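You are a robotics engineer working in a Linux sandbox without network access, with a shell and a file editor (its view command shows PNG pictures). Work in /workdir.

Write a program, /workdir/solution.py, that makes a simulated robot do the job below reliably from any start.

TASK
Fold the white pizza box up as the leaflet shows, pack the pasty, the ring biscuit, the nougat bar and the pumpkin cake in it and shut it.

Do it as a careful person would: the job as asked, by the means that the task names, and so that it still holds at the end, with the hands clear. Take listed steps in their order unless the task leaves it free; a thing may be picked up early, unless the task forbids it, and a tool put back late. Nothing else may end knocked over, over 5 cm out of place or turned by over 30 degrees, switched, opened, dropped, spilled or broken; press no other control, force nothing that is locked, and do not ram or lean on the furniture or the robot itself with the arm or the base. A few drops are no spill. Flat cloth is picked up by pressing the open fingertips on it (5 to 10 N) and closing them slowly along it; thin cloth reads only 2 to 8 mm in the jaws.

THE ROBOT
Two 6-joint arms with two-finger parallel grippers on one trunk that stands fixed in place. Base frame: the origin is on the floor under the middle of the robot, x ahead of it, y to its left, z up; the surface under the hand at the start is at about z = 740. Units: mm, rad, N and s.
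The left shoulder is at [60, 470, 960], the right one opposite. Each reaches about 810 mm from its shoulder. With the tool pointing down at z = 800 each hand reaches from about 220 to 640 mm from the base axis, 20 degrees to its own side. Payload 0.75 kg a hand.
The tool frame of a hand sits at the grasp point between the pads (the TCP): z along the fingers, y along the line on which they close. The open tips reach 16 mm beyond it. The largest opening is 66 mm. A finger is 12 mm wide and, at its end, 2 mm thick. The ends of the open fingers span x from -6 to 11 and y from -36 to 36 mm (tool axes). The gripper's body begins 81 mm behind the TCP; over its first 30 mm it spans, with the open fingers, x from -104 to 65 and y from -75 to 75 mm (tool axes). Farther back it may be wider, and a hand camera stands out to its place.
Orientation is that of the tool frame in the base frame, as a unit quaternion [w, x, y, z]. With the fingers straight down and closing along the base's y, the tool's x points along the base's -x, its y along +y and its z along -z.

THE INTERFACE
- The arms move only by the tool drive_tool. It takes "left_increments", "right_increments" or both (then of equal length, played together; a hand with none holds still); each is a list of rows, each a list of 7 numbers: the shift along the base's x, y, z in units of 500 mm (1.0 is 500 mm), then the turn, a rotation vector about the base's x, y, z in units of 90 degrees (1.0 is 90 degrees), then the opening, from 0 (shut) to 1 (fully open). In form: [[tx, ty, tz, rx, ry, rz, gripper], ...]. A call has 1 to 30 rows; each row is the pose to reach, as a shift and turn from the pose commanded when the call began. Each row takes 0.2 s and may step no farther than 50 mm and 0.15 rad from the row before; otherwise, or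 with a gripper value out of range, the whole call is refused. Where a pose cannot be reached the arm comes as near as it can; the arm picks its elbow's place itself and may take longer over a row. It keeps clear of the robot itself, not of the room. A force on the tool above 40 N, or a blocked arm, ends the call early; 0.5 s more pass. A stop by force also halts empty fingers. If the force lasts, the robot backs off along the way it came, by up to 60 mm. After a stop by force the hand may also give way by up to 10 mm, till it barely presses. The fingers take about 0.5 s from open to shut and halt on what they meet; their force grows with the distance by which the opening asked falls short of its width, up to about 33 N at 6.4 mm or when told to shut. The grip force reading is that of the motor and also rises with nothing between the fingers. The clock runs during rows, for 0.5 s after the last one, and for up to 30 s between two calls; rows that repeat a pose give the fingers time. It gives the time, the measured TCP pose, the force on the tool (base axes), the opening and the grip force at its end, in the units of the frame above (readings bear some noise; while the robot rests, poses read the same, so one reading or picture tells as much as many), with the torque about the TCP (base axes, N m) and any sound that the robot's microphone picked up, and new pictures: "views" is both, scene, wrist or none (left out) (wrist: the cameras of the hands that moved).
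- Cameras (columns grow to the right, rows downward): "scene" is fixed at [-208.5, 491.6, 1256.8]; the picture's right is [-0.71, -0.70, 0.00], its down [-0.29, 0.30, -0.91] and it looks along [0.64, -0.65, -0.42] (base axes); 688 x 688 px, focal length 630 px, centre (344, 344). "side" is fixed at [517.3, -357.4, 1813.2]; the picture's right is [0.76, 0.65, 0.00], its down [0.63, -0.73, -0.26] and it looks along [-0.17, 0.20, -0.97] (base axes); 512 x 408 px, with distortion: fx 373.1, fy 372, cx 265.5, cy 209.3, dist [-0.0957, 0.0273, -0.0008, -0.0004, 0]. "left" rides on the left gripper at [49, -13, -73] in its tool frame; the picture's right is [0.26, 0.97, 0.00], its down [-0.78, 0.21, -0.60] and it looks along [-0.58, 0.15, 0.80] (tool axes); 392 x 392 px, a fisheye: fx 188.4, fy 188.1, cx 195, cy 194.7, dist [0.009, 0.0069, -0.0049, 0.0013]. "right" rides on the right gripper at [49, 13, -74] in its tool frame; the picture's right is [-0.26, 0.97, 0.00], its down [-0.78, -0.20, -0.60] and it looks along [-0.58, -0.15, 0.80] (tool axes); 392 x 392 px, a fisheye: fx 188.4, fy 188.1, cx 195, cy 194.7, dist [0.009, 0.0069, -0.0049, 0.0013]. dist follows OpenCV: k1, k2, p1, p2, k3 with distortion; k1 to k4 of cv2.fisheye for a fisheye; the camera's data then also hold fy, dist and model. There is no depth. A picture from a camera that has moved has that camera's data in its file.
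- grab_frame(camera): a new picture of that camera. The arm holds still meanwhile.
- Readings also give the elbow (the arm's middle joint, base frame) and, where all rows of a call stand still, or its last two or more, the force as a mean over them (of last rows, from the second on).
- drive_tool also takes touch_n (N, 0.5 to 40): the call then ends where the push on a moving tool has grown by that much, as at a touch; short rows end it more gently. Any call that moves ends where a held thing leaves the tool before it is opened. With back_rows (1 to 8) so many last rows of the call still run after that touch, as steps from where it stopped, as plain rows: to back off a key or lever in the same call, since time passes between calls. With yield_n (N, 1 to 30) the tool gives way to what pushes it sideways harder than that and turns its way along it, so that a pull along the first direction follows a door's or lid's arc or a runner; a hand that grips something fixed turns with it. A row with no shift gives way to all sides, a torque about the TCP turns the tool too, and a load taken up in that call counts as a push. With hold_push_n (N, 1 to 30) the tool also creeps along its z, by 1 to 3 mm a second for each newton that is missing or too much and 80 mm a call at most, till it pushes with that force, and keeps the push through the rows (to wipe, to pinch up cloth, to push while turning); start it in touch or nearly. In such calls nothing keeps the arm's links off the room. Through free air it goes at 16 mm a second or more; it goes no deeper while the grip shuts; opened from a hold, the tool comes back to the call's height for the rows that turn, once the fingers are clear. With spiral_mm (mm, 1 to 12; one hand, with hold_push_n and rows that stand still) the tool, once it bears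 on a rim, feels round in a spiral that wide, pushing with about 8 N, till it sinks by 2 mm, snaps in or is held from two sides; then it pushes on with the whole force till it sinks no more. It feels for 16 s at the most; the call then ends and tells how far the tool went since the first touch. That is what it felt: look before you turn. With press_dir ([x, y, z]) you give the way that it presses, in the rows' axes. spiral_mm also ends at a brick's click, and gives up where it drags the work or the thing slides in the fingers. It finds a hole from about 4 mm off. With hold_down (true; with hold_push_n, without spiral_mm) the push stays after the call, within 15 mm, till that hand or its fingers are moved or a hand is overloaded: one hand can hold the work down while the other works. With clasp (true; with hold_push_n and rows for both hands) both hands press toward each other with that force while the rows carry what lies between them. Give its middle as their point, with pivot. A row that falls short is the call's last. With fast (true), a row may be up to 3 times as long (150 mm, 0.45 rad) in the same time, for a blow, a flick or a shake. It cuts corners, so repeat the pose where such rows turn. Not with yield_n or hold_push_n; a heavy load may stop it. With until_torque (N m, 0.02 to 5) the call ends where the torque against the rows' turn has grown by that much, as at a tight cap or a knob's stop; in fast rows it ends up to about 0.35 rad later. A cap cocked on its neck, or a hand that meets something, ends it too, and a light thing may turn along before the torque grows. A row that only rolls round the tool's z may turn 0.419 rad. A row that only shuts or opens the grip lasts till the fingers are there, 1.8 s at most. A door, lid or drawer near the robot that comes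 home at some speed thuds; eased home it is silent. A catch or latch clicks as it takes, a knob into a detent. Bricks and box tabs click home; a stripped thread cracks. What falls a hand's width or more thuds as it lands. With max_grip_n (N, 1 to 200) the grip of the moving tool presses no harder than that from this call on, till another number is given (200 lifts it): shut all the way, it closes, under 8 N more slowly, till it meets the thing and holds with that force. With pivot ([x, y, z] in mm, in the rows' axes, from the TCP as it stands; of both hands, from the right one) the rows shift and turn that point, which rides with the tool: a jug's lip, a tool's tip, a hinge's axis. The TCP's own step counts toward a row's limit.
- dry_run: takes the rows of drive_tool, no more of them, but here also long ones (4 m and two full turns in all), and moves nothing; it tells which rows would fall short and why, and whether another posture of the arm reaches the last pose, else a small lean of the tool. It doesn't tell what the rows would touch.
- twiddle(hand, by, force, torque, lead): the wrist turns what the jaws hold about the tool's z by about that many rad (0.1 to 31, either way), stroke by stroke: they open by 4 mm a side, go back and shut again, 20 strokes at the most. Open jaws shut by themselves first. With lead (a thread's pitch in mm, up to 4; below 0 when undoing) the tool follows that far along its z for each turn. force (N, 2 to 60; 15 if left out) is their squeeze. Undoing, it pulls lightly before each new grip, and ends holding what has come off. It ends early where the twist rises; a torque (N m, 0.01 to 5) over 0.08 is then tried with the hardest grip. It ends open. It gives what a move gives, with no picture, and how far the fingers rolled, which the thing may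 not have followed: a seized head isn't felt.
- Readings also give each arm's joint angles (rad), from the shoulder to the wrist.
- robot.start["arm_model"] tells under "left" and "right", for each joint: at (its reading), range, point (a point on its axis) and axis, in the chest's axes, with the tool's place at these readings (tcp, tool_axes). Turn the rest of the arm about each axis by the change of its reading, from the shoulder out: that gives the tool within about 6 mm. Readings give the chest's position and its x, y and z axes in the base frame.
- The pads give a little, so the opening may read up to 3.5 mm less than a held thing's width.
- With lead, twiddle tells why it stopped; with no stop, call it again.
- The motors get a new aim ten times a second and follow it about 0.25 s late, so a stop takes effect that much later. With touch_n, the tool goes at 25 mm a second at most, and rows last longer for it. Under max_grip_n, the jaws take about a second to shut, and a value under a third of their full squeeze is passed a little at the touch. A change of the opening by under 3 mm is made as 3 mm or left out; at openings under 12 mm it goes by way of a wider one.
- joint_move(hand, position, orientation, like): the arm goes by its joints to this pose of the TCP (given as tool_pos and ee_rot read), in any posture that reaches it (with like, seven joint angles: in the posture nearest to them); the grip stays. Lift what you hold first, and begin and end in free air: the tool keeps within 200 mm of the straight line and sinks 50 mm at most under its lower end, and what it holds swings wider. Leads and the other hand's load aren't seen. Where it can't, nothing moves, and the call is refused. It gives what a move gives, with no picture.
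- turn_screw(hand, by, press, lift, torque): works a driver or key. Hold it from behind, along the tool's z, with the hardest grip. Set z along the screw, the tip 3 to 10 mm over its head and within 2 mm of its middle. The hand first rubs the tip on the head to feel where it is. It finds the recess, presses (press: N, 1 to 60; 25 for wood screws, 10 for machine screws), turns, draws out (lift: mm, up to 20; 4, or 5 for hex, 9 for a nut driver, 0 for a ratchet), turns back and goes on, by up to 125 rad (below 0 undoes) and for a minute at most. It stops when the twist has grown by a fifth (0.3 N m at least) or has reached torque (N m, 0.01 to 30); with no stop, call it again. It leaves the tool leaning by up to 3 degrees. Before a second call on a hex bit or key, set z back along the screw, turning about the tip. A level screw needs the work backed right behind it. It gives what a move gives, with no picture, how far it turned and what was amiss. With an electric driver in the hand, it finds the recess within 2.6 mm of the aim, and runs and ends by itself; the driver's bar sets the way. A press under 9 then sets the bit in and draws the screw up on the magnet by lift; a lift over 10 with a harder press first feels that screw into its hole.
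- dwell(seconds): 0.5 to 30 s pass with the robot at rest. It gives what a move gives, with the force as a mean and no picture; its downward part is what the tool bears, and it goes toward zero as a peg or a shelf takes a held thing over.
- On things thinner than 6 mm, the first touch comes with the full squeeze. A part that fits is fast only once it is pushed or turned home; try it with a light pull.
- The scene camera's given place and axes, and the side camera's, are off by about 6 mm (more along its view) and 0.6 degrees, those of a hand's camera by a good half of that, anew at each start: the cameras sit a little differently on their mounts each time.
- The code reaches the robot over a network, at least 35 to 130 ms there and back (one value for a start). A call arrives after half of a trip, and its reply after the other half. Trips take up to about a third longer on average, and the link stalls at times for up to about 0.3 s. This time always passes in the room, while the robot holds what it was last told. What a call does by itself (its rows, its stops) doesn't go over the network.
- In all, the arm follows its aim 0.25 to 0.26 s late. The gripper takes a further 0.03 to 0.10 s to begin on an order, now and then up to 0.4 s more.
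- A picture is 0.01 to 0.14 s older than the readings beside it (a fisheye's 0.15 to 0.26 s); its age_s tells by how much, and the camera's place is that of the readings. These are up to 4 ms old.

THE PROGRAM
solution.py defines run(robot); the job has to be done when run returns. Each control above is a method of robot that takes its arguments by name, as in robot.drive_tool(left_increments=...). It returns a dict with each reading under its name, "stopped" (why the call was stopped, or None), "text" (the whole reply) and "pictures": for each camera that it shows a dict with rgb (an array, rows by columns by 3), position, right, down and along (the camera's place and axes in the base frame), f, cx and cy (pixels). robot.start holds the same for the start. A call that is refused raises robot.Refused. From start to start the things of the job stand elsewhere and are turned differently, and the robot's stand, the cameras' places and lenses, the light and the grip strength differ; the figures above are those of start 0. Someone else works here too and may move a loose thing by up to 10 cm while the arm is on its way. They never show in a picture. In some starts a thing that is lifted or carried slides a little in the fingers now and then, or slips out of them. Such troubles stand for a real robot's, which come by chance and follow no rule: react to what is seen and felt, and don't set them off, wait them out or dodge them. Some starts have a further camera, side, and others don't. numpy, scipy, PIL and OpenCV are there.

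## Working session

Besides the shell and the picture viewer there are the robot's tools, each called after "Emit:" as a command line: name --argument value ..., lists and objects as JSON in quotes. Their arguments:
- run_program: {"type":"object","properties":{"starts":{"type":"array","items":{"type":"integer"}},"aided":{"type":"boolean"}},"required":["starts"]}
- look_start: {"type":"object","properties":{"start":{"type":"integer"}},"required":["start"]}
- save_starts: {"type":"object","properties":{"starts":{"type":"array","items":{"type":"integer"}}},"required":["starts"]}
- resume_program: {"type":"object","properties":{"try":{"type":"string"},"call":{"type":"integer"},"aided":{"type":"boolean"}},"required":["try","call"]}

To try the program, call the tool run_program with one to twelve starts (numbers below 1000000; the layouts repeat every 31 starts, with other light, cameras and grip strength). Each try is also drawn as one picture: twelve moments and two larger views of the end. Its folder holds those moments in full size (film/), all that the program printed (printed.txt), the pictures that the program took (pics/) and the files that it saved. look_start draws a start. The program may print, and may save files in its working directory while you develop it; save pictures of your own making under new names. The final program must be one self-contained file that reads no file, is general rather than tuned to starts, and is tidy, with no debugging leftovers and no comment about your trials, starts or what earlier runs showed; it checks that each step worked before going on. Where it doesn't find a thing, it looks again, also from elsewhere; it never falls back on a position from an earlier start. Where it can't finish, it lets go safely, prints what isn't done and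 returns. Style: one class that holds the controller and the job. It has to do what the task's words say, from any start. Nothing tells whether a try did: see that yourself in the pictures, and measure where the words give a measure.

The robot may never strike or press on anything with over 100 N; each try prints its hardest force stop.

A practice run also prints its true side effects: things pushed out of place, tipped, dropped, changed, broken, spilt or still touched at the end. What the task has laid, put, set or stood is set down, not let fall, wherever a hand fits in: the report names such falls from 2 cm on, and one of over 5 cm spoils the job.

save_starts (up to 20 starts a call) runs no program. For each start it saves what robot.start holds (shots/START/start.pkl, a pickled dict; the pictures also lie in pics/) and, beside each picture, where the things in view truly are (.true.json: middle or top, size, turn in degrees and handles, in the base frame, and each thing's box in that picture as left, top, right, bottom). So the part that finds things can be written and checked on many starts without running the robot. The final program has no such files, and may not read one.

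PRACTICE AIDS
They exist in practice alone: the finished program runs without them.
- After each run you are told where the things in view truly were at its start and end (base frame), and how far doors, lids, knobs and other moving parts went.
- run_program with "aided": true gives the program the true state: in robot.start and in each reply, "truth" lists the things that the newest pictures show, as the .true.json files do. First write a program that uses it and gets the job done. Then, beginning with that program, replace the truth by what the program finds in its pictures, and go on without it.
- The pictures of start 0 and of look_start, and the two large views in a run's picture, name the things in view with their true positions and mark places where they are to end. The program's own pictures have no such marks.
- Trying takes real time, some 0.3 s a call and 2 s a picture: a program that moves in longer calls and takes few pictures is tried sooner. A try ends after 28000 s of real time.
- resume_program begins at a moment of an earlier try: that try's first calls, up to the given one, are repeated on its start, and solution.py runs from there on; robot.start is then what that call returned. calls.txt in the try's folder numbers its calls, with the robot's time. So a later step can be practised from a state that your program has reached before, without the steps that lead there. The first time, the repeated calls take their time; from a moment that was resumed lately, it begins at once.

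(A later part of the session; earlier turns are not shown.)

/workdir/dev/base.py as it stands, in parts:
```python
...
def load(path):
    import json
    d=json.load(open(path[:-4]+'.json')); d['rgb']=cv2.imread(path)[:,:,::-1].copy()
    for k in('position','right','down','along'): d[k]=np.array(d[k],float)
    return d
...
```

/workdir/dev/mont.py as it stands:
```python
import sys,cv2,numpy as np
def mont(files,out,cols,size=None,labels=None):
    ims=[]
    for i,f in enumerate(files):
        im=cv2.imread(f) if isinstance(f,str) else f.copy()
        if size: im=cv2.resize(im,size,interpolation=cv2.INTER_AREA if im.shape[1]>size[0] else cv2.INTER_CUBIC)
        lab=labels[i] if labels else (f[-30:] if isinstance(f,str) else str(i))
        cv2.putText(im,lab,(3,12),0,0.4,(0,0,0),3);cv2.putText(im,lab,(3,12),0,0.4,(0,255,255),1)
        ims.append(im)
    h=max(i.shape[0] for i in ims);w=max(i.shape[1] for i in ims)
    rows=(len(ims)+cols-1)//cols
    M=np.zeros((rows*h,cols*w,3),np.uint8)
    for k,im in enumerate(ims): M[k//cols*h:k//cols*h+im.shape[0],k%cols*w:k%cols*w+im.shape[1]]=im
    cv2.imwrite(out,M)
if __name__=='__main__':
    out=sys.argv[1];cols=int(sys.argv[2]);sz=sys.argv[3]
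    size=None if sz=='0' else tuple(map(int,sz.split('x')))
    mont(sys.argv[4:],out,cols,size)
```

```bash
cd /workdir; cat dev/exp.py; cat dev/ops.py; cat solution.py; cat dev/o.sh; cat dev/show.py
```

```text
from ctl import *
# crease frames in the box frame: x outward along the flat panel, z up
def K(u,v,deg_): return pose(rz(rad(deg_)),[u,v,0])
KL,KR,KF,KB=K(SU,0,0),K(-SU,0,180),K(0,FV,90),K(0,-FV,-90)
def hand(Kw,x,z,th,gap=0,y=0,flip=1,ref='mid'):
    """fingertip reference point at (x,y,z) of the crease frame; th: hand elevation (90 = upright, <90 leaning outward)"""
    R=ry(-rad(th-90))@rz(rad(90*flip))@DOWN
    o={'mid':0,'in':flip,'out':-flip}[ref]*gap/2
    return Kw@pose(R,np.array([x,y,z])-R@[2.5,o,16])
class X(Ctl):
    h='right'
    def box(s): return true_box(s.truth)
    def st(s,tag,Kw=None,names=None,flip=1):
        h=s.h;g=s.r[h+'_finger_gap'];b=s.box();T=inv(b if Kw is None else Kw)@s.tcp(h);A=s.angles()
        t=s.truth['white pizza box']
        say(tag,'in',app(T,[2.5,flip*g/2,16]).round(1),'out',app(T,[2.5,-flip*g/2,16]).round(1),'gap',g,s.r[h+'_grip_force'],'F',s.r[h+'_force'],[A.get(n) for n in names or []],'box',t['centre'],t['yaw'],t['tilt'])
    def lift(s,Kw,L,flip=1,y=0,top=18,names=None):
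        """pinch the panel's edge and roll the hand to raise it"""
        h=s.h;x=L+4-65;F=[0,0,-16]
        P=lambda z,th,g:hand(Kw,x,z,th,g,y,flip,'in')
        s.joints(h,P(70,89,66),66)
        s.line(h,P(10,89,66),66);s.line(h,P(6,89,66))
        s.line(h,P(2,89,66),step=2,push=F);s.st('down',Kw,names,flip)
        s.line(h,P(2,89,62),0,fresh=False,push=F,hold=3,max_grip_n=10);s.st('close',Kw,names,flip)
        a=-x;r=rad(top);g=a*np.cos(r)+np.sqrt(L**2-(a*np.sin(r))**2)
        s.line(h,P(2,90+top,g),0,fresh=False,astep=.03,step=3,push=F);s.st('roll',Kw,names,flip)
        s.line(h,P(2,90+top,66),66,hold=2,push=F,fresh=False)
        s.line(h,P(10,90+top,66),66,step=5);s.st('up',Kw,names,flip)
    def arc(s,Kw,r,a0,a1,flip=1,y=0,g=0,z0=1,**k):
        n=int(abs(a1-a0)/4.5)+1
        return s.play(s.h,[hand(Kw,r*np.cos(rad(a)),z0+r*np.sin(rad(a)),a,0,y,flip) for a in np.linspace(a0,a1,n+1)[1:]],[g]*n,**k)
    def wall(s,Kf,L,flip=1,y=0,names=None,F0=17,clear=4,stages=None):
        h=s.h;Kw=s.box()@Kf;x=L+clear-65;F=[0,0,-F0]
        P=lambda z,th,g:hand(Kw,x,z,th,g,y,flip,'in')
        st=lambda t:s.st(t,s.box()@Kf,names,flip)
        gap=lambda:s.r[h+'_finger_gap']
        s.land(Kw,x,-1.3,flip,y,F0=F0);st('down')
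        a=None;th=0;r0=-1.3
        for stage in stages:
            ge=62 if a is None else a+L*np.cos(rad(th))+L*np.sin(rad(th))*np.tan(rad(r0-6))
            s.line(h,P(2,90+r0,ge),0,fresh=False,push=F,hold=5,max_grip_n=stage[0][1]);st('close')
            if a is None: a=gap()-L
            g0=gap();al=np.arctan2(L*np.sin(rad(th)),a+L*np.cos(rad(th)))-rad(r0)
            D=lambda r:a*np.cos(al+rad(r))+np.sqrt(L**2-(a*np.sin(al+rad(r)))**2)
            G=lambda r:g0+(D(r)-D(r0))*np.cos(al)
            last=r0
            for top,sq in stage:
                rs=np.linspace(last,top,int((top-last)/2.5)+2)[1:];last=top
                r=s.play(h,[P(2,90+r,G(r)) for r in rs],[0]*len(rs),fresh=False,push=F,max_grip_n=sq);st(f'roll{top} G{G(top):.1f}')
                if r['stopped'] or gap()<G(top)-12: return
            gs=np.linspace(gap(),66,4)[1:]
            s.play(h,[P(2,90+last,g) for g in gs],list(gs),fresh=False,push=F,max_grip_n=15,rest=False)
            r0=2;rs=np.linspace(last,r0,10)[1:]
            s.play(h,[P(2,90+r,66) for r in rs],[66]*len(rs),fresh=False,push=F);st('back')
            th=s.angles()[names[0]]
        s.ctx=(Kw,x,a)
    def squeeze(s,Kf,Kw,x,seq,flip=1,y=0,names=None,F0=17,start=(2,66)):
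        h=s.h;F=[0,0,-F0];P=lambda z,th,g:hand(Kw,x,z,th,g,y,flip,'in')
        st=lambda t:s.st(t,s.box()@Kf,names,flip)
        lr,lg=start
        for r,g in seq:
            n=max(int(abs(lg-g)/3.2),int(abs(r-lr)/4),1);rs=np.linspace(lr,r,n+1)[1:];gs=np.linspace(lg,g,n+1)[1:];lr,lg=r,g
            s.play(h,[P(2,90+r,g) for r,g in zip(rs,gs)],list(gs),fresh=False,push=F,max_grip_n=12);st(f'fold{r},{g}')
    def seq(s,Kw,x,seq,start,flip=1,y=0,F0=15,**k):
        P=lambda z,th,g:hand(Kw,x,z,th,g,y,flip,'in');lr,lg=start;Ts=[];G=[]
        for r,g in seq:
            n=max(int(abs(lg-g)/4),int(abs(r-lr)/5),1);rs=np.linspace(lr,r,n+1)[1:];gs=np.linspace(lg,g,n+1)[1:];lr,lg=r,g
            Ts+=[P(2,90+r,g) for r,g in zip(rs,gs)];G+=list(gs)
        return s.play(s.h,Ts,G,fresh=False,push=[0,0,-F0],**k)
    def land(s,Kw,x,r,flip=1,y=0,g=66,F0=15,high=75):
        P=lambda z:hand(Kw,x,z,90+r,g,y,flip,'in')
        s.joints(s.h,P(high),g);s.line(s.h,P(9),g,learn=True);s.settle(s.h,P(8))
        s.play(s.h,[P(5),P(2),P(.5),P(.5),P(2),P(2)],push=np.outer([0,0,0,0,.6,1],[0,0,-F0]))
    def leave(s,Kw,x,r,flip=1,y=0,g=66,high=75):
        s.line(s.h,hand(Kw,x,8,90+r,g,y,flip,'in'),g,step=3,rest=False);s.line(s.h,hand(Kw,x,high,90+r,g,y,flip,'in'),g)
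    def full(s,Kf,L,flip,name,y=0,peak=165):
        N=[name];st=lambda t:s.st(t,s.box()@Kf,N,flip)
        s.ctx=None;s.wall(Kf,L,flip,y,names=N,F0=19,stages=[[(28,12)],[(35,9)],[(35,8)]])
        Kw,x,a=s.ctx
        s.seq(Kw,x,[(2,40),(5,26),(25,15),(48,9)],(2,66),flip,y,max_grip_n=14);st('over')
        s.seq(Kw,x,[(20,35),(2,60)],(48,9),flip,y);st('rel')
        s.leave(Kw,x,2,flip,y,60);st('left')
        if not peak: return
        s.flat(Kf,L,flip,name,y)
    def flat(s,Kf,L,flip,name,y=0):
        N=[name];st=lambda t:s.st(t,s.box()@Kf,N,flip)
        Kw=s.box()@Kf;a=66-5-L*np.cos(rad(s.angles()[name]))-3;say('a',a)
        s.land(Kw,-a+1.5,2,flip,y);st('landed')
        l=(2,66)
        for p in [(35,55),(47,45),(50,35),(52,25),(52,18),(52,12)]:
            s.seq(Kw,-a+1.5,[p],l,flip,y,max_grip_n=25,F0=18);st(f'flat{p}');l=p
        s.pic('scene');s.call('dwell',seconds=15);st('held')
        s.seq(Kw,-a+1.5,[(45,45),(2,62)],l,flip,y);st('rel')
        s.leave(Kw,-a+1.5,2,flip,y,62);st('left')
    def carry(s,Kf,flip,goal,y=0):
        B=s.box();h=s.h;P=lambda B,z:hand(B@Kf,3,z,90,0,y,flip)
        s.joints(h,P(B,80),40);s.line(h,P(B,28),40);s.line(h,P(B,28),0,hold=5,max_grip_n=14,fresh=False)
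        n=int(max(np.linalg.norm((goal-B)[:3,3])/8,np.linalg.norm(rlog(goal[:3,:3]@B[:3,:3].T))/.03))+1
        s.play(h,[P(blend(B,goal,i/n),28) for i in range(1,n+1)],[0]*n,fresh=False)
        s.line(h,P(goal,28),40,hold=2,fresh=False);s.line(h,P(goal,80),40);s.st('carried')
from exp import *
def two(P,Q,flip=1):
    """hand with the pressed tip at P and the other tip at Q, as upright as that allows"""
    y=-flip*unit(Q-P);z=unit(np.array([0,0,-1.])+y*y[2]);R=np.c_[np.cross(y,z),y,z]
    return pose(R,(P+Q)/2-R@[2.5,0,16])
KA=K(0,149,90)
def rest(peak,n=1): return max(0,.595*(peak-14.5*n))
class Y(X):
    extra=[]
    def gap(s): return s.r[s.h+'_finger_gap']
    def at(s,Kf,flip,names,y=0):
        s.Kf,s.Kw,s.names,s.y=Kf,s.box()@Kf,names,y
        def cost(f):
            try: q=np.array([s.solve(s.h,hand(s.Kw,-20,2,90+r,40,y,f,'in')) for r in(-2,25,52)]);return np.abs(q[:,5]).max()+9*(np.ptp(q[:,5])>3)
            except RuntimeError: return 99
        s.flip=flip or min((1,-1),key=cost)
    def say(s,t):
        h=s.h;g=s.gap();T=inv(s.box()@s.Kf)@s.tcp(h);A=s.angles();b=s.box()
        say(t,'in',app(T,[2.5,s.flip*g/2,16]).round(1),'out',app(T,[2.5,-s.flip*g/2,16]).round(1),'gap',g,s.r[h+'_grip_force'],'F',s.r[h+'_force'],[A.get(n) for n in s.names+s.extra],'box',b[:2,3],round(deg(np.arctan2(b[1,0],b[0,0])),1))
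    def P(s,r,g,z=2): return hand(s.Kw,-s.a,z,90+r,g,s.y,s.flip,'in')
    def down(s,a,r,g=66,N=20,high=75):
        s.a=a;s.N=N;s.rg=(r,g)
        s.travel(s.P(r,g,high),g);s.line(s.h,s.P(r,g,9),g,learn=True);s.settle(s.h,s.P(r,g,8))
        s.play(s.h,[s.P(r,g,z) for z in(5,2,.5,.5,2,2)],push=np.outer([0,0,0,0,.6,1],[0,0,-N]))
    def up(s,high=75):
        r,g=s.rg;s.line(s.h,s.P(r,g,8),g,step=3,rest=False);s.line(s.h,s.P(r,g,high),g)
    def go(s,seq,F=14,N=None,dr=5,dg=4):
        lr,lg=s.rg;Ts=[];G=[]
        for r,g in seq:
            n=max(int(np.ceil(abs(lg-g)/dg-.3)),int(np.ceil(abs(r-lr)/dr)),1)
            for r_,g_ in zip(np.linspace(lr,r,n+1)[1:],np.linspace(lg,g,n+1)[1:]): Ts.append(s.P(r_,g_));G.append(g_)
            lr,lg=r,g
        G=[s.rg[1]]+G;Ts.append(Ts[-1]);s.rg=(lr,lg)
        s.goon=True;r=s.play(s.h,Ts,G,fresh=False,push=[0,0,-(N or s.N)],max_grip_n=F);s.goon=False;return r
    def raise_(s,L,n=1,r0=-1.9,clear=3.5,goal=30,tops=(20,32,35,35,35,35,35,35),N=20):
        h=s.h;F=[0,0,-N];th=0;k=0;fails=0;a=None
        while s.restang()<goal:
            top=tops[k]
            if a is None:
                s.Kw=s.box()@s.Kf;th=s.restang() if k else 0
                s.down(65.3-L*np.cos(rad(th))-clear-(0 if k==0 else 1),r0,N=N,high=75 if not fails else 25);s.say('down');a=s.a;fresh=True
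            ge=a+L*np.cos(rad(th))+L*np.sin(rad(th))*np.tan(rad(r0-6))
            s.play(h,[s.P(r0,ge)]*6,[ge-(7 if k==0 else 12)]*6,fresh=False,push=F,max_grip_n=10);s.say(f'close e{ge:.1f}')
            g0=s.gap()
            if k==0: a=g0+.7-L
            al=np.arctan2(L*np.sin(rad(th)),a+L*np.cos(rad(th)))-rad(r0 if th else 0)
            D=lambda r:a*np.cos(al+rad(r))+np.sqrt(L**2-(a*np.sin(al+rad(r)))**2)
            G=lambda r:g0+(D(r)-D(r0))*np.cos(al)
            if k==0: parts=[(list(r0+np.cumsum([.4,.4,.5,.5,.7,.9,1.1,1.3]))+list(np.linspace(r0+5.8,20,10)[1:]),10)]+([(np.linspace(20,top,8)[1:],7)] if top>20 else [])
            else: parts=[(np.linspace(r0,15,6)[1:],10),(np.linspace(15,top,8)[1:],7)]
            ok=True
            for rs,sq in parts:
                r=s.play(h,[s.P(r,G(r)) for r in rs],[G(rs[-1])-(6 if k==0 else 10)]*len(rs),fresh=False,push=F,max_grip_n=sq);s.rg=(rs[-1],s.gap())
                if r['stopped'] or s.r[h+'_grip_force']<2.5: ok=False;break
            s.say(f'roll{rs[-1]} G{G(rs[-1]):.1f}')
            s.go([(max(rs[-1]-12,0),min(66,s.gap()+9)),(-1,66)],F=15)
            if not ok:
                fails+=1;say('SLIP');s.up(25);a=None
                if fails>4: raise RuntimeError('slip')
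                continue
            psi=al+rad(top);peak=deg(psi+np.arcsin(a/L*np.sin(psi)));th=max(th,rest(peak,n));k+=1;r0=-1;s.say(f'back pk{peak:.0f} th{th:.0f}')
    def restang(s): A=s.angles();return sum(A[n] for n in s.names)
    def fold(s,seq=((-1,40),(5,26),(25,15),(48,9))):
        s.go(seq,dg=3.2);s.say('over');s.go([(20,35),(0,62)]);s.say('rel');s.up();s.say('left')
    def flatten(s,L,seq=((35,55),(47,45),(50,35),(52,25),(52,18),(50,12)),N=22,hold=0):
        s.Kw=s.box()@s.Kf;s.down(66-L*np.cos(rad(s.restang()))-3,2,N=N);s.say(f'landed {s.a:.1f}')
        for p in seq: s.go([p],F=25);s.say(f'flat{p}')
        if hold: s.pic('scene');s.call('dwell',seconds=hold);s.say('held')
        s.go([(45,45),(2,64)]);s.say('rel');s.up();s.say('left')
    def ear(s,su,sv,way=((-5,66),(-20,48),(-12,24),(30,14),(70,22),(74,45),(72,64)),P=(40,54),N=16,r=3.5,hold=5,talk=True):
        """su: +1 left side; sv: +1 front"""
        h=s.h;B=s.box();side='left' if su>0 else 'right';s.names=[side+(' front ear' if sv>0 else ' back ear'),side+' side'];s.Kf=np.eye(4)
        p=np.array([su*(SU-P[1]),sv*(92.8+P[0]),2.])
        def T(y,g,dz=0,slant=0):
            y=rad(y);o=[su*slant*max(dz-6,0),0,dz];return B@two(p+o,p+o+g*np.array([su*np.cos(y)*np.cos(rad(r)),-sv*np.sin(y)*np.cos(rad(r)),np.sin(rad(r))]),s.flip)
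        best=None
        for s.flip in(1,-1):
            try: q=np.array([s.solve(h,T(*w)) for w in way]);c=np.abs(q[:,5]).max()+(np.ptp(q[:,5])>3)*9
            except RuntimeError: continue
            if best is None or c<best[0]: best=(c,s.flip)
        s.flip=best[1];w=way[0]
        s.travel(T(*w,62,.25),66);s.line(h,T(*w,7,.25),learn=True,step=15);s.settle(h,T(*w,6))
        s.play(h,[T(*w,z) for z in(3,0,-1.5,-1.5,0,0)],push=np.outer([0,0,0,0,.6,1],[0,0,-N]));s.say('ear down')
        s.goon=True
        for a,b in zip(way,way[1:]):
            n=int(max(abs(a[0]-b[0])/6,abs(a[1]-b[1])/4))+1;W=np.linspace(a,b,n+1)
            s.play(h,[T(*w) for w in W[1:]]+[T(*b)],list(W[:,1]),fresh=False,push=[0,0,-N],max_grip_n=20)
            if talk: s.say(f'ear{b}')
        for _ in range(hold): s.call('dwell',seconds=1);talk and s.say('hold')
        y,g=way[-1];W=np.linspace((y,g),(y-12,12),12)
        if talk:
            for i in range(1,12,2): s.play(h,[T(*w) for w in W[i:i+2]],list(W[i:i+2,1]),fresh=False,push=[0,0,-N]);s.say('back')
            W=W[-2:]
        s.play(h,[T(*w) for w in W[1:]]+[T(*W[-1])],list(W[:,1]),fresh=False,push=[0,0,-N]);s.goon=False;s.say('ear rel')
        s.line(h,T(*W[-1],6),step=3,rest=False);s.line(h,T(*W[-1],75));s.say('ear left')
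    def side(s,Kf,flip,name):
        s.at(Kf,flip,[name]);s.raise_(50.8);s.fold()
        s.Kw=s.box()@Kf;s.down(43,2,N=20);s.go([(35,55),(47,45),(50,28)],F=25);s.call('dwell',seconds=8);s.say('peak');s.go([(45,45),(2,64)]);s.up();s.say('side')
    def travel(s,T,g,h=None,over=835):
        h=h or s.h;C=s.tcp(h)
        if np.linalg.norm((T-C)[:2,3])<60 and np.linalg.norm(rlog(T[:3,:3]@C[:3,:3].T))<.6: return s.line(h,T,g)
        A,Z=C.copy(),T.copy();A[2,3]=max(A[2,3],over);Z[2,3]=max(Z[2,3],over)
        q0,q1=s.solve(h,A),s.solve(h,Z);n=int(max(np.linalg.norm((A-Z)[:3,3])/35,np.abs(q1-q0).max()/.12))+1;Ts=[blend(C,A,.5),A]
        for t in np.linspace(0,1,n+1)[1:]:
            F=s.cal[h]['base']@fk(h,q0+(q1-q0)*t+s.cal[h]['off']);F[2,3]=A[2,3]+(Z-A)[2,3]*t;Ts.append(F)
        Ts+=[blend(Z,T,.5),T];s.play(h,Ts,[s.g[h]]*2+[g]*(len(Ts)-2))
import sys; sys.path.insert(0,'/workdir/dev')
from ops import *
@main
def run(robot):
    c=Y(robot,CAL1,('029_start1',227));h='right'
    c.extra=['wall top','inner wall','left front ear','right front ear','left side','right side'];c.at(KF,0,['front wall'])
    A=c.angles();f0=A['front wall'];d0=f0+A['wall top']+A['inner wall'];r0=-28
    si=5+49.8*np.sin(rad(180-d0+r0))
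    def T(f,d,r,si=si):
        f,d,a=rad(f),rad(d),rad(r);B=np.array([56.4*np.cos(f),1+56.4*np.sin(f)]);E=B+49.8*np.array([np.cos(d),np.sin(d)])
        e=np.array([np.cos(a),np.sin(a)]);n=np.array([-e[1],e[0]]);M=E-si*n+e*((B-E)@e+1)/2
        return hand(c.Kw,M[0],max(M[1],6),90+r,0,0,c.flip)
    c.travel(T(f0,d0,r0,si-35),66);c.line(h,T(f0,d0,r0),step=8,learn=True);c.say('at');c.goon=True
    c.play(h,[T(f0,d0,r0)]*7,[0]*7,max_grip_n=10,fresh=False);c.say('pinch')
    R=lambda d:d-d0+r0
    way=[(f0,d0,r0),(62,158,R(158)),(73,182,R(182)),(82,186,R(186)),(90,186,R(186)),(90,172,R(172)),(90,190,5),(90,208,0)]
    for k,(a,b) in enumerate(zip(way,way[1:])):
        W=np.linspace(a,b,7);c.play(h,[T(*w) for w in W[1:]],[0]*6,push=[0,0,-(0 if k<2 else 4)],fresh=False);c.say(f'{np.round(b)}')
    c.mark('pre');U=lambda g,z:hand(c.Kw,1.5,z,90,g,0,c.flip,'out')
    g=c.gap()
    for a,b in[((g,9),(25,9)),((25,9),(8,11))]:
        W=np.linspace(a,b,6);c.play(h,[U(*w) for w in W[1:]]+[U(*b)],[w[0] for w in W],max_grip_n=30,fresh=False);c.say(f'{b}')
    c.play(h,[U(*b)]*5,[0]*5,max_grip_n=200,fresh=False);c.say('sq')
    for N in(10,20): c.play(h,[U(*b)]*4,[0]*4,push=[0,0,-N],fresh=False);c.say(f'N{N}')
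    c.pic('scene');c.line(h,U(*b),30,hold=3);c.say('open');c.line(h,U(*b[:1],90),50);c.say('up');c.pic('scene');c.mark('F3')
#!/bin/bash
d=$(ls -d /workdir/runs/* | tail -1); echo $d; cat $d/out.txt | sed 's/  */ /g; s/\[ /[/g'
import sys,glob,os,cv2; sys.path.insert(0,'/workdir/dev')
from mont import mont
# show.py run|last cam cols size [i,j,k|a:b]
run=sys.argv[1]
if run=='last': run=sorted(glob.glob('/workdir/runs/*'))[-1]
else: run=sorted(glob.glob('/workdir/runs/'+run+'*'))[-1]
if os.path.exists('/workdir/dev/m1.png'): os.remove('/workdir/dev/m1.png')
fs=sorted(f for c in sys.argv[2].split(',') for f in glob.glob(f'{run}/pics/*_{c}.png') if not os.path.basename(f).startswith('000'))
if len(sys.argv)>5:
    a=sys.argv[5]
    fs=fs[slice(*[int(x) if x else None for x in a.split(':')])] if ':' in a else [fs[int(i)] for i in a.split(',')]
z=int(sys.argv[4]);mont(fs,'/workdir/dev/m1.png',int(sys.argv[3]),(z,z),[os.path.basename(f)[:-4] for f in fs])
```

```bash
cd /workdir; ls runs | tail -8; ls runs/029_start1 runs/029_start1/pics | head -40; ls runs/032_start1/film; python3 -c "
import json;d=json.load(open('shots/1/scene.true.json')) if False else None
"; ls shots/1 shots/1/* | head -20
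```

```text
025_start1
026_start1
027_start1
028_start1
029_start1
030_start1
031_start1
032_start1
runs/029_start1:
calls.txt
film
film.png
log.pkl
out.txt
pics
printed.txt
solution.py
states.pkl

runs/029_start1/pics:
273_scene.json
273_scene.png
278_scene.json
278_scene.png
279_side.json
279_side.png
00_489s.png
01_489s.png
02_517s.png
03_517s.png
04_517s.png
05_524s.png
06_524s.png
07_527s.png
08_527s.png
09_527s.png
10_527s.png
11_527s.png
shots/1/start.pkl

shots/1:
pics
start.pkl

shots/1/pics:
000_left.json
000_left.png
000_left.true.json
000_right.json
000_right.png
000_right.true.json
000_scene.json
000_scene.png
000_scene.true.json
000_side.json
000_side.png
000_side.true.json
```

View /workdir/start0/pics/000_scene.png

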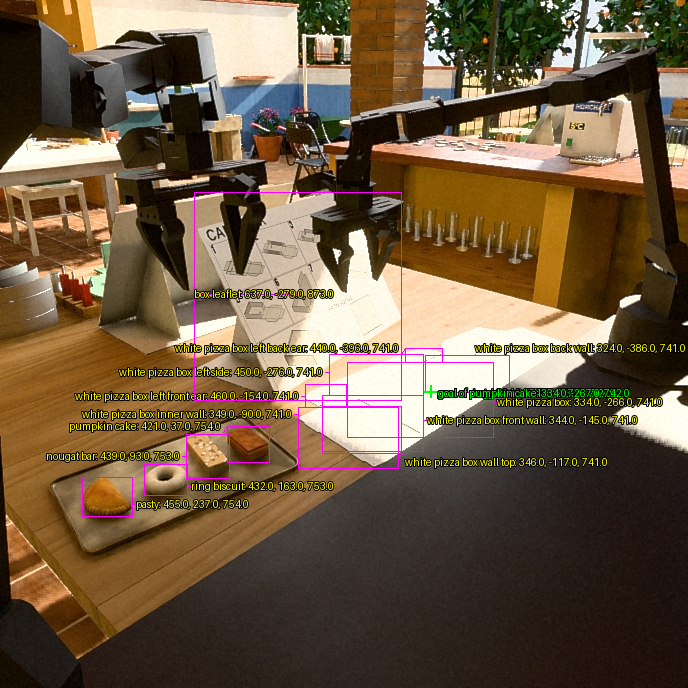

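View /workdir/runs/029_start1/pics/278_scene.png

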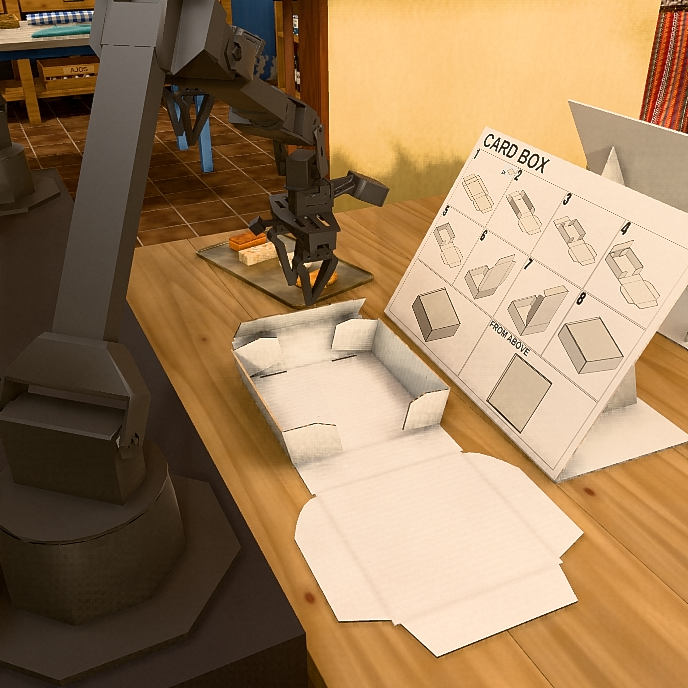

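```bash
cd /workdir; python3 -c "
import pickle
d=pickle.load(open('runs/029_start1/states.pkl','rb'))
print(d.keys())
for n,t in d[227]['truth'].items(): print(t)
print({k:v for k,v in d[227]['r'].items() if k not in ('truth','text','arm_model')})
" | cut -c1-420; cat dev/t2.py
```

```text
dict_keys([197, 217, 227])
{'name': 'white pizza box', 'centre': [377.0, -233.0, 741.0], 'size': [182.0, 191.0, 2.0], 'yaw': 178.0, 'tilt': 0, 'foot_top_z': [740.0, 743.0]}
{'name': 'pasty', 'centre': [497.0, 80.0, 754.0], 'size': [76.0, 40.0, 20.0], 'yaw': -160.0, 'tilt': 0, 'foot_top_z': [744.0, 764.0]}
{'name': 'white pizza box inside', 'top': [377.0, -234.0, 743.0], 'size': [156.0, 156.0], 'yaw': 178.0}
{'name': 'ring biscuit', 'centre': [487.0, 157.0, 753.0], 'size': [55.0, 55.0, 18.0], 'yaw': -164.0, 'tilt': 0, 'foot_top_z': [744.0, 762.0]}
{'name': 'nougat bar', 'centre': [452.0, 218.0, 753.0], 'size': [80.0, 30.0, 18.0], 'yaw': -167.0, 'tilt': 0, 'foot_top_z': [744.0, 762.0]}
{'name': 'pumpkin cake', 'centre': [446.0, 276.0, 754.0], 'size': [60.0, 34.0, 20.0], 'yaw': -162.0, 'tilt': 0, 'foot_top_z': [744.0, 764.0]}
{'name': 'white pizza box front wall', 'centre': [381.0, -121.0, 761.0], 'moves': 'turns', 'axis': [1.0, -0.04, 0.0], 'pivot': [381.0, -137.0, 741.0], 'now': 50.9, 'shut_open': [90.0, 0.0]}
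{'name': 'white pizza box wall top', 'centre': [382.0, -103.0, 783.0], 'moves': 'turns', 'axis': [1.0, -0.04, 0.0], 'pivot': [382.0, -105.0, 780.0], 'now': 4.0, 'shut_open': [90.0, 0.0]}
{'name': 'white pizza box right front ear', 'centre': [312.0, -136.0, 772.0], 'handles': [[335.0, -135.0, 773.0]], 'moves': 'turns', 'axis': [0.22, -0.01, -0.97], 'pivot': [284.0, -136.0, 766.0], 'now': 86.8, 'shut_open': [90.0, 0.0]}
{'name': 'white pizza box inner wall', 'centre': [382.0, -118.0, 804.0], 'handles': [[381.0, -129.0, 817.0]], 'moves': 'turns', 'axis': [1.0, -0.04, 0.0], 'pivot': [382.0, -102.0, 785.0], 'now': 75.2, 'shut_open': [90.0, 0.0]}
{'name': 'baking sheet', 'centre': [470.0, 175.0, 744.0], 'size': [170.0, 290.0, 8.0], 'yaw': -164.0, 'tilt': 0, 'foot_top_z': [740.0, 748.0]}
{'name': 'white pizza box right side', 'centre': [280.0, -229.0, 766.0], 'moves': 'turns', 'axis': [0.04, 1.0, 0.0], 'pivot': [286.0, -229.0, 741.0], 'now': 77.1, 'shut_open': [90.0, 0.0]}
{'name': 'white pizza box left front ear', 'centre': [449.0, -141.0, 772.0], 'handles': [[425.0, -139.0, 767.0]], 'moves': 'turns', 'axis': [0.22, -0.01, 0.97], 'pivot': [478.0, -144.0, 766.0], 'now': 87.0, 'shut_open': [90.0, 0.0]}
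{'name': 'white pizza box left side', 'centre': [474.0, -236.0, 766.0], 'moves': 'turns', 'axis': [-0.04, -1.0, 0.0], 'pivot': [468.0, -236.0, 741.0], 'now': 77.1, 'shut_open': [90.0, 0.0]}
{'name': 'white pizza box back wall', 'centre': [372.0, -353.0, 741.0], 'moves': 'turns', 'axis': [-1.0, 0.04, 0.0], 'pivot': [373.0, -328.0, 741.0], 'now': -0.0, 'shut_open': [90.0, 0.0]}
{'name': 'white pizza box right back ear', 'centre': [302.0, -330.0, 772.0], 'handles': [[323.0, -336.0, 772.0]], 'moves': 'turns', 'axis': [-0.22, 0.01, 0.97], 'pivot': [276.0, -321.0, 766.0], 'now': 74.6, 'shut_open': [90.0, 0.0]}
{'name': 'box leaflet', 'centre': [626.0, -268.0, 873.0], 'size': [420.0, 193.0, 265.0], 'yaw': -93.0, 'tilt': 0, 'foot_top_z': [740.0, 1005.0]}
{'name': 'white pizza box left back ear', 'centre': [444.0, -333.0, 772.0], 'handles': [[421.0, -336.0, 766.0]], 'moves': 'turns', 'axis': [-0.22, 0.01, -0.97], 'pivot': [470.0, -329.0, 766.0], 'now': 79.6, 'shut_open': [90.0, 0.0]}
{'name': 'white pizza box left lid wing', 'centre': [482.0, -470.0, 741.0], 'handles': [[496.0, -483.0, 741.0]], 'moves': 'turns', 'axis': [-0.07, -1.0, 0.0], 'pivot': [462.0, -465.0, 741.0], 'now': 0.1, 'shut_open': [90.0, 0.0]}
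{'name': 'white pizza box right lid wing', 'centre': [268.0, -454.0, 741.0], 'handles': [[252.0, -465.0, 741.0]], 'moves': 'turns', 'axis': [0.07, 1.0, 0.0], 'pivot': [288.0, -452.0, 741.0], 'now': 0.1, 'shut_open': [90.0, 0.0]}
{'name': 'white pizza box lid', 'centre': [375.0, -458.0, 741.0], 'moves': 'turns', 'axis': [-1.0, 0.07, 0.0], 'pivot': [382.0, -367.0, 741.0], 'now': 0.0, 'shut_open': [90.0, 0.0]}
{'name': 'white pizza box lid flap', 'centre': [367.0, -570.0, 741.0], 'handles': [[366.0, -584.0, 741.0]], 'moves': 'turns', 'axis': [-1.0, 0.07, 0.0], 'pivot': [368.0, -549.0, 741.0], 'now': 0.0, 'shut_open': [90.0, 0.0]}
{'stopped': None, 't': 491.2, 'left_tool_pos': [325.5, 139.4, 994.1], 'left_ee_rot': [-0.004, 0.0, 1.0, 0.005], 'left_force': [-0.9, -0.2, -0.1], 'left_wrist_torque': [-0.03, -0.02, 0.02], 'left_finger_gap': 65.9, 'left_grip_force': 0.0, 'left_joint angles': [0.894, 0.243, 0.0, 1.473, 0.002, 1.44, 0.892], 'left_elbow': [141.0, 368.9, 1237.0], 'right_tool_pos': [388.6, -109.9, 849.9], 'right_ee_rot': [-0.02, 0.056, 0.
        [116,  70,  18],
        [ 49,   9,   0],
        ...,
        [ 98,  66,  41],
        [ 84,  52,  26],
        [103,  70,  43]],

       [[141,  87,  20],
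        [136,  88,  35],
        [ 54,  14,   0],
        ...,
        [212, 180, 152],
        [184, 152, 124],
        [161, 126,  99]],

       [[137,  82,  15],
        [141,  92,  37],
        [ 53,  13,   0],
        ...,
        [181, 150, 123],
        [115,  85,  59],
        [130,  97,  72]],

       ...,

       [[ 42,  32,  25],
        [ 42,  31,  25],
        [ 43,  33,  27],
        ...,
        [175, 120,  60],
        [175, 121,  61],
        [175, 120,  61]],

       [[ 42,  32,  26],
        [ 40,  30,  24],
        [ 41,  32,  25],
        ...,
        [173, 117,  58],
        [174, 119,  60],
        [175, 119,  61]],

       [[ 42,  31,  24],
        [ 43,  33,  25],
        [ 44,  34,  28],
        ...,
        [172, 116,  58],
        [172, 116,  58],
        [175, 119,  61]]], shape=(688, 688, 3), dtype=uint8)}, 'right': {'position': array([ 292.1,  -84.6, 1090.5]), 'right': array([ 0.2552,  0.9668, -0.0125]), 'down': array([ 0.782 , -0.1988,  0.5908]), 'along': array([ 0.5686, -0.1605, -0.8068]), 'f': 188.4, 'cx': 195.0, 'cy': 194.7, 'fy': 188.1, 'dist': array([ 0.009 ,  0.0069, -0.0049,  0.0013]), 'model': 'fisheye', 'age_s': 0.254, 'rgb': array([[[1, 1, 0],
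        [0, 0, 0],
        [1, 0, 1],
        ...,
        [2, 1, 1],
        [0, 1, 0],
        [0, 2, 1]],

       [[0, 0, 0],
        [0, 0, 0],
        [0, 0, 0],
        ...,
        [4, 3, 2],
        [3, 2, 3],
        [2, 1, 3]],

       [[1, 2, 1],
        [0, 0, 0],
        [0, 0, 0],
        ...,
        [3, 2, 1],
        [1, 1, 0],
        [0, 0, 0]],

       ...,

       [[0, 0, 0],
        [0, 0, 0],
        [0, 0, 0],
        ...,
        [0, 0, 0],
        [0, 0, 0],
        [0, 0, 0]],

       [[0, 0, 0],
        [0, 0, 0],
        [0, 0, 0],
        ...,
        [0, 0, 0],
        [0, 0, 0],
        [2, 0, 0]],

       [[0, 0, 0],
        [0, 0, 0],
        [0, 0, 0],
        ...,
        [1, 0, 0],
        [0, 0, 0],
        [0, 0, 0]]], shape=(392, 392, 3), dtype=uint8)}, 'left': {'position': array([ 276.7,  125.7, 1068.7]), 'right': array([-0.2551,  0.9668,  0.0103]), 'down': array([0.7811, 0.1997, 0.5916]), 'along': array([ 0.5699,  0.159 , -0.8062]), 'f': 188.4, 'cx': 195.0, 'cy': 194.7, 'fy': 188.1, 'dist': array([ 0.009 ,  0.0069, -0.0049,  0.0013]), 'model': 'fisheye', 'age_s': 0.231, 'rgb': array([[[0, 0, 0],
        [0, 0, 0],
        [0, 0, 0],
        ...,
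        [1, 2, 2],
        [0, 0, 0],
        [0, 0, 0]],

       [[1, 1, 0],
        [0, 0, 0],
        [0, 0, 0],
        ...,
        [0, 1, 1],
        [0, 0, 0],
        [0, 0, 0]],

       [[2, 3, 2],
        [1, 0, 1],
        [0, 0, 0],
        ...,
        [0, 0, 0],
        [0, 0, 0],
        [0, 0, 0]],

       ...,

       [[0, 0, 0],
        [0, 0, 0],
        [1, 0, 2],
        ...,
        [0, 0, 0],
        [0, 0, 0],
        [0, 0, 0]],

       [[1, 0, 1],
        [0, 1, 0],
        [0, 0, 0],
        ...,
        [0, 0, 0],
        [0, 0, 0],
        [0, 0, 0]],

       [[3, 2, 2],
        [1, 1, 0],
        [0, 0, 0],
        ...,
        [1, 0, 0],
        [1, 2, 0],
        [0, 0, 0]]], shape=(392, 392, 3), dtype=uint8)}, 'side': {'position': array([ 356.4, -520.1, 2130.2]), 'right': array([0.995 , 0.0995, 0.    ]), 'down': array([ 0.0952, -0.9522, -0.2904]), 'along': array([-0.0289,  0.289 , -0.9569]), 'f': 430.2, 'cx': 265.5, 'cy': 209.3, 'fy': 428.9, 'dist': array([-0.0957,  0.0273, -0.0008, -0.0004,  0.    ]), 'model': 'radial', 'age_s': 0.109, 'rgb': array([[[ 67,  56,  44]
        [ 46,  36,  24],
        [ 54,  44,  33],
        ...,
        [144, 112,  46],
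        [141, 109,  44],
        [141, 110,  44]],

       [[ 46,  36,  24],
        [ 44,  34,  23],
        [ 71,  61,  51],
        ...,
        [142, 110,  44],
        [143, 111,  46],
        [144, 113,  47]],

       [[ 45,  33,  22],
        [ 54,  43,  33],
        [ 97,  87,  78],
        ...,
        [144, 112,  47],
        [146, 115,  49],
        [148, 117,  51]],

       ...,

       [[ 77,  43,   8],
        [ 67,  32,   0],
        [ 70,  35,   1],
        ...,
        [219, 160,  91],
        [215, 157,  88],
        [215, 156,  87]],

       [[ 76,  41,   7],
        [ 70,  34,   1],
        [ 72,  35,   2],
        ...,
        [216, 156,  87],
        [214, 155,  86],
        [215, 156,  88]],

       [[ 80,  44,  10],
        [ 71,  35,   1],
        [ 74,  37,   3],
        ...,
        [218, 158,  88],
        [216, 156,  88],
        [216, 157,  89]]], shape=(408, 512, 3), dtype=uint8)}}, "right joints allow a turn about the tool's z of": [2.094, -3.84], 'left_mean force': [-0.01, 0.06, 0.09], 'right_mean force': [0.2, -0.26, 24.09], 'taken': ''}
import sys; sys.path.insert(0,'dev')
from base import *
from mont import mont
import pickle
h='right'
for run,nmax in(('004_start4',99),('004_start1',26)):
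    L=[l for l in pickle.load(open(f'runs/{run}/log.pkl','rb')) if l['kind']=='pic'][:nmax]
    B=true_box(L[0]['truth']);D=[];E=np.eye(4)
    for l in L:
        c=l['c'];C=ortho(campose(c));Tr=l['read'][h];M=inv(Tr)@C
        F,n,e=fit_flat(c,inv(Tr@E@M)@B,(26,18,12,8,4,3),sig=(10,.06))
        if n>80 and e<.4:
            Tt=B@inv(F)@inv(M)
            qc=ik(h,l['cmd'][h]);q=ik(h,Tr)
            D.append((q,Tt,qc,n,e,M,Tr))
    pickle.dump(D,open(f'dev/id_{run}.pkl','wb'))
    print(run,len(D),len(L))
    def G(q):
        T,P,A=fk(h,q,True);w=P[3];e=P[2]
        ms=[(.8,(P[0]+e)/2,1),(.9,(e+w)/2,2),(1.1,w+T[:3,2]*80-T[:3,0]*10,5)]
        return np.array([sum(m*np.cross(p-P[j],[0,0,-9.81e-3])@A[j] for m,p,k in ms if k>=j) for j in range(6)])
    def model(x,d,lev):
        q=d[0];dq=x[:6].copy()
        g=G(q)
        if lev>0: dq=dq+x[18:24]*g
        if lev>1: dq=dq+x[24:30]*np.tanh((d[2]-q)/.004)
        if lev>2: dq=dq+x[30:36]*np.tanh(g/.05)
        return pose(rexp(x[9:12]),x[6:9])@fk(h,q+dq)@pose(rexp(x[15:18]),x[12:15])
    for lev in range(4):
        def res(x):
            o=[]
            for d in D:
                T=model(x,d,lev);o+=[T[:3,3]-d[1][:3,3],rlog(T[:3,:3]@d[1][:3,:3].T)*200]
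            return np.r_[np.ravel(o),x[:6]/.05,x[6:9]/3,x[9:12]/.005,x[12:15]/4,x[15:18]/.01,x[18:]/.05]
        s=least_squares(res,least_squares(res,np.zeros(36),loss="soft_l1").x,loss="cauchy",f_scale=2);r=s.fun[:6*len(D)].reshape(-1,6);x=s.x
        print(lev,'rms',np.median(np.abs(r),0)*1.48,'\n  off',x[:6]*1e3,'base',x[6:9],x[9:12]*1e3,'tool',x[12:15],x[15:18]*1e3,'\n  grav',x[18:24]*1e3,'dir',x[24:30]*1e3,'lash',x[30:]*1e3)
    print(np.round(np.linalg.norm(r[:,:3],axis=1),1).tolist(),[int(d[3]) for d in D])
    if run[-1]=='4': mont([l['c']['rgb'][:,:,::-1] for l in L[:5]],'dev/m1.png',3,(588,588))
```

```bash
cd /workdir; for r in 031 032; do cat runs/${r}_start1/out.txt | sed 's/  */ /g; s/\[ /[/g' | cut -c1-220; done; sed -n 4,30p runs/031_start1/solution.py
```

```text
[13. 74. 77.] in [11.9 1.3 73.6] out [75.8 1.6 73.1] gap 64.0 0.2 F [1.5, 0.3, 2.3] [50.9, 4.2, 80.6, 87.0, 86.8, 77.1, 77.1] box [377. -233.] -2.0
[-2. 58. 62.] in [-1.2 0.8 60.7] out [62.8 1.3 60.9] gap 64.0 0.1 F [2.9, 5.1, 5.0] [55.4, 6.0, 100.3, 90.3, 90.3, 77.1, 77.1] box [377. -233.] -2.0
[-13. 50. 51.] in [-11.7 0.8 58.8] out [52.3 1.1 59.3] gap 64.0 0.3 F [2.4, 3.4, 8.6] [65.8, 6.0, 100.6, 105.9, 105.9, 79.4, 79.5] box [377. -233.] -2.0
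[-22. 42. 25.] in [-18.2 0.8 50.8] out [28.8 0.9 51.2] gap 47.0 0.3 F [1.2, 4.0, 10.1] [72.3, 7.0, 108.8, 111.8, 112.5, 91.8, 91.9] box [377. -233.] -2.0
[-24. 31. 8.] in [-18.5 0.1 50.6] out [18.3 0.3 51.6] gap 36.8 13.3 F [-7.2, -1.6, 28.0] [72.5, 7.0, 109.0, 111.4, 112.0, 91.9, 91.9] box [378. -231.] -2.0
STOP stopped in row 5 (right hand): the force on the tool passed its limit 
[-14. 23. 3.] in [-15.4 1.4 51.2] out [22. 1.6 52.4] gap 37.4 2.0 F [0.5, 1.8, 1.3] [68.5, 7.1, 110.4, 105.8, 106.2, 91.6, 91.6] box [380. -232.] -2.0
[-7. 21. 1.] in [10.3 2.1 52.7] out [17.9 2.3 53.2] gap 7.7 0.1 F [-4.5, 0.9, 24.5] [66.9, 7.7, 110.2, 88.5, 94.3, 90.0, 90.6] box [383. -233.] -3.0
MARK pre 235
sq in [14.3 1.8 51.9] out [14.3 1.8 51.9] gap 0.0 21.0 F [-5.1, -0.7, 20.9] [64.8, 7.7, 110.1, 88.3, 91.6, 89.9, 90.1] box [383. -233.] -3.0
N10 in [15. 1.7 51.4] out [15. 1.7 51.4] gap 0.0 20.6 F [-1.2, 6.5, 27.3] [64.7, 7.7, 110.2, 88.3, 91.4, 90.0, 90.1] box [383. -232.] -3.0
N20 in [16.1 1.8 51.2] out [16.1 1.8 51.2] gap 0.0 20.6 F [1.2, 7.2, 36.2] [64.5, 7.8, 110.2, 88.3, 91.2, 90.0, 90.1] box [383. -233.] -3.0
STOP stopped in row 2 (right hand): the force on the tool passed its limit 
open in [18.4 2.2 54. ] out [29.9 2.5 54.9] gap 11.5 0.0 F [-0.3, -0.7, 0.0] [58.5, 6.0, 104.9, 87.7, 89.1, 87.4, 86.7] box [383. -239.] -3.0
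up in [5.8 0.8 99.1] out [55.4 1.2 100. ] gap 49.6 0.1 F [1.2, 0.6, -1.0] [54.7, 6.1, 93.4, 87.0, 87.0, 83.1, 81.9] box [381. -263.] -2.0
MARK F3 243
at in [-16.1 0.1 66.5] out [40.3 0.1 36.2] gap 64.0 0.2 F [0.6, -0.6, -0.9] [50.9, 4.0, 75.2, 87.0, 86.8, 77.1, 77.1] box [377. -233.] -2.0
pinch in [-7.6 -0.1 62.6] out [32.4 -0.1 41.2] gap 45.4 7.9 F [1.5, 2.6, -0.1] [53.4, 4.0, 75.4, 86.9, 86.8, 77.1, 77.1] box [377. -233.] -2.0
[62. 158. -0.] in [-14.9 0.4 45. ] out [30.2 0.5 44.6] gap 45.1 7.9 F [5.7, 4.8, -0.2] [59.6, 5.0, 96.0, 86.9, 86.8, 77.1, 77.1] box [377. -238.] -2.0
STOP stopped in row 6 (right hand): the held thing left the tool; the comma
[73. 182. 24.] in [36.3 0. 46.6] out [38.3 0. 47.5] gap 2.2 6.1 F [2.7, 2.6, -2.6] [48.0, 1.2, 65.4, 86.8, 86.7, 77.1, 77.1] box [379. -271.] -2.0
[82. 186. 28.] in [36.3 -1. 43.2] out [38. -1. 44.1] gap 1.9 11.7 F [4.1, 4.2, -2.7] [48.1, 2.4, 67.8, 86.8, 86.7, 77.1, 77.1] box [377. -280.] -1.0
[90. 186. 28.] in [36.2 -0.4 43.7] out [37.9 -0.4 44.6] gap 1.9 11.3 F [3.7, 2.8, -2.3] [48.3, 2.4, 67.5, 86.8, 86.7, 77.1, 77.1] box [377. -288.] -1.0
[90. 172. 14.] in [36.4 -2. 51.4] out [38.2 -2. 51.8] gap 1.9 11.4 F [-3.7, -1.6, 0.3] [46.5, 2.2, 54.4, 86.8, 86.7, 77.1, 77.1] box [377. -291.] -1.0
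[90 190 5] in [46.5 -0. 34.5] out [48.3 -0. 34.6] gap 1.9 11.6 F [-3.9, -3.2, 1.7] [34.8, 2.1, 58.9, 86.8, 86.7, 77.1, 77.1] box [377. -301.] -2.0
[90 208 0] in [54.3 0.8 17.6] out [56.2 0.8 17.6] gap 1.9 11.3 F [-3.2, -2.5, 2.3] [15.7, 2.6, 72.2, 86.8, 86.6, 77.1, 77.1] box [377. -308.] -2.0
MARK pre 238
(25, 9) in [39.4 -1.2 18.4] out [64.4 -0.8 18.6] gap 25.0 0.2 F [0.8, 0.3, 0.2] [22.5, 3.0, 74.9, 86.7, 86.6, 77.1, 77.1] box [378. -293.] -2.0
STOP stopped in row 8 (right hand): the held thing left the tool; the comma
(8, 11) in [47.1 -1.6 20. ] out [56.1 -1.5 20.1] gap 9.0 0.0 F [3.5, 3.0, 0.9] [20.6, 5.4, 74.8, 86.6, 86.5, 77.1, 77.1] box [378. -283.] -2.0
sq in [49.9 -1.5 20.1] out [53.7 -1.4 20.1] gap 3.8 27.6 F [1.6, 2.2, 0.5] [19.5, 9.1, 70.1, 86.5, 86.4, 77.1, 77.1] box [378. -283.] -2.0
N10 in [51.1 -1.2 17.7] out [54.6 -1.2 17.7] gap 3.5 27.4 F [1.8, 2.0, 3.0] [16.8, 10.4, 71.0, 86.5, 86.4, 77.1, 77.1] box [376. -286.] -2.0
N20 in [54.1 0.2 6.7] out [57.6 0.2 6.7] gap 3.5 27.0 F [2.0, 1.0, 4.1] [4.3, 13.3, 79.3, 86.5, 86.4, 77.1, 77.1] box [371. -295.] -2.0
open in [47. -6.5 21.7] out [77.4 -6.4 22.4] gap 30.4 0.1 F [2.8, 2.2, -1.7] [19.5, 4.3, 78.7, 86.5, 86.4, 77.1, 77.1] box [373. -292.] -2.0
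up in [34.3 -5.8 100.4] out [84.9 -5.5 101.3] gap 50.6 0.0 F [-1.8, 0.0, -1.7] [21.9, 4.3, 78.7, 86.5, 86.4, 77.1, 77.1] box [373. -292.] -2.0
MARK F3 248
def run(robot):
    c=Y(robot,CAL1,('029_start1',227));h='right'
    c.extra=['wall top','inner wall','left front ear','right front ear','left side','right side'];c.at(KF,0,['front wall'])
    T=lambda x,z,o:hand(c.Kw,x,z,90,o-x,0,c.flip,'in')
    A=c.angles();f=A['front wall'];d=f+A['wall top']+A['inner wall']
    def pt(f,d,o,rho=37,dz=0):
        f,d=rad(f),rad(d);x=56.4*np.cos(f)+rho*np.cos(d)+1.5*np.sin(d);return (x,1+56.4*np.sin(f)+rho*np.sin(d)-1.5*np.cos(d)+dz,min(o,x+64))
    way=[pt(f,d,99,dz=20),pt(f,d,99),pt(f+3,165,99),pt(65,185,99),pt(78,205,25),pt(88,228,8),pt(90,250,3),pt(90,262,1)]
    c.travel(T(*way[0]),64);c.settle(h,T(*way[0]));c.goon=True
    for a,b in zip(way,way[1:]):
        W=np.linspace(a,b,5);c.play(h,[T(*w) for w in W[1:]]+[T(*b)],[w[2]-w[0] for w in W],max_grip_n=30,push=[0,0,-3],fresh=False);c.say(f'{np.round(b)}')
    c.mark('pre');c.pic('right')
    c.play(h,[T(*b)]*5,[0]*5,max_grip_n=200,push=[0,0,-2],fresh=False);c.say('sq')
    for N in(10,20): c.play(h,[T(*b)]*4,[0]*4,push=[0,0,-N],fresh=False);c.say(f'N{N}')
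    c.pic('scene');c.line(h,T(*b),30,hold=3);c.say('open');c.line(h,T(-7,90,1),50);c.say('up');c.pic('scene');c.mark('F3')
```

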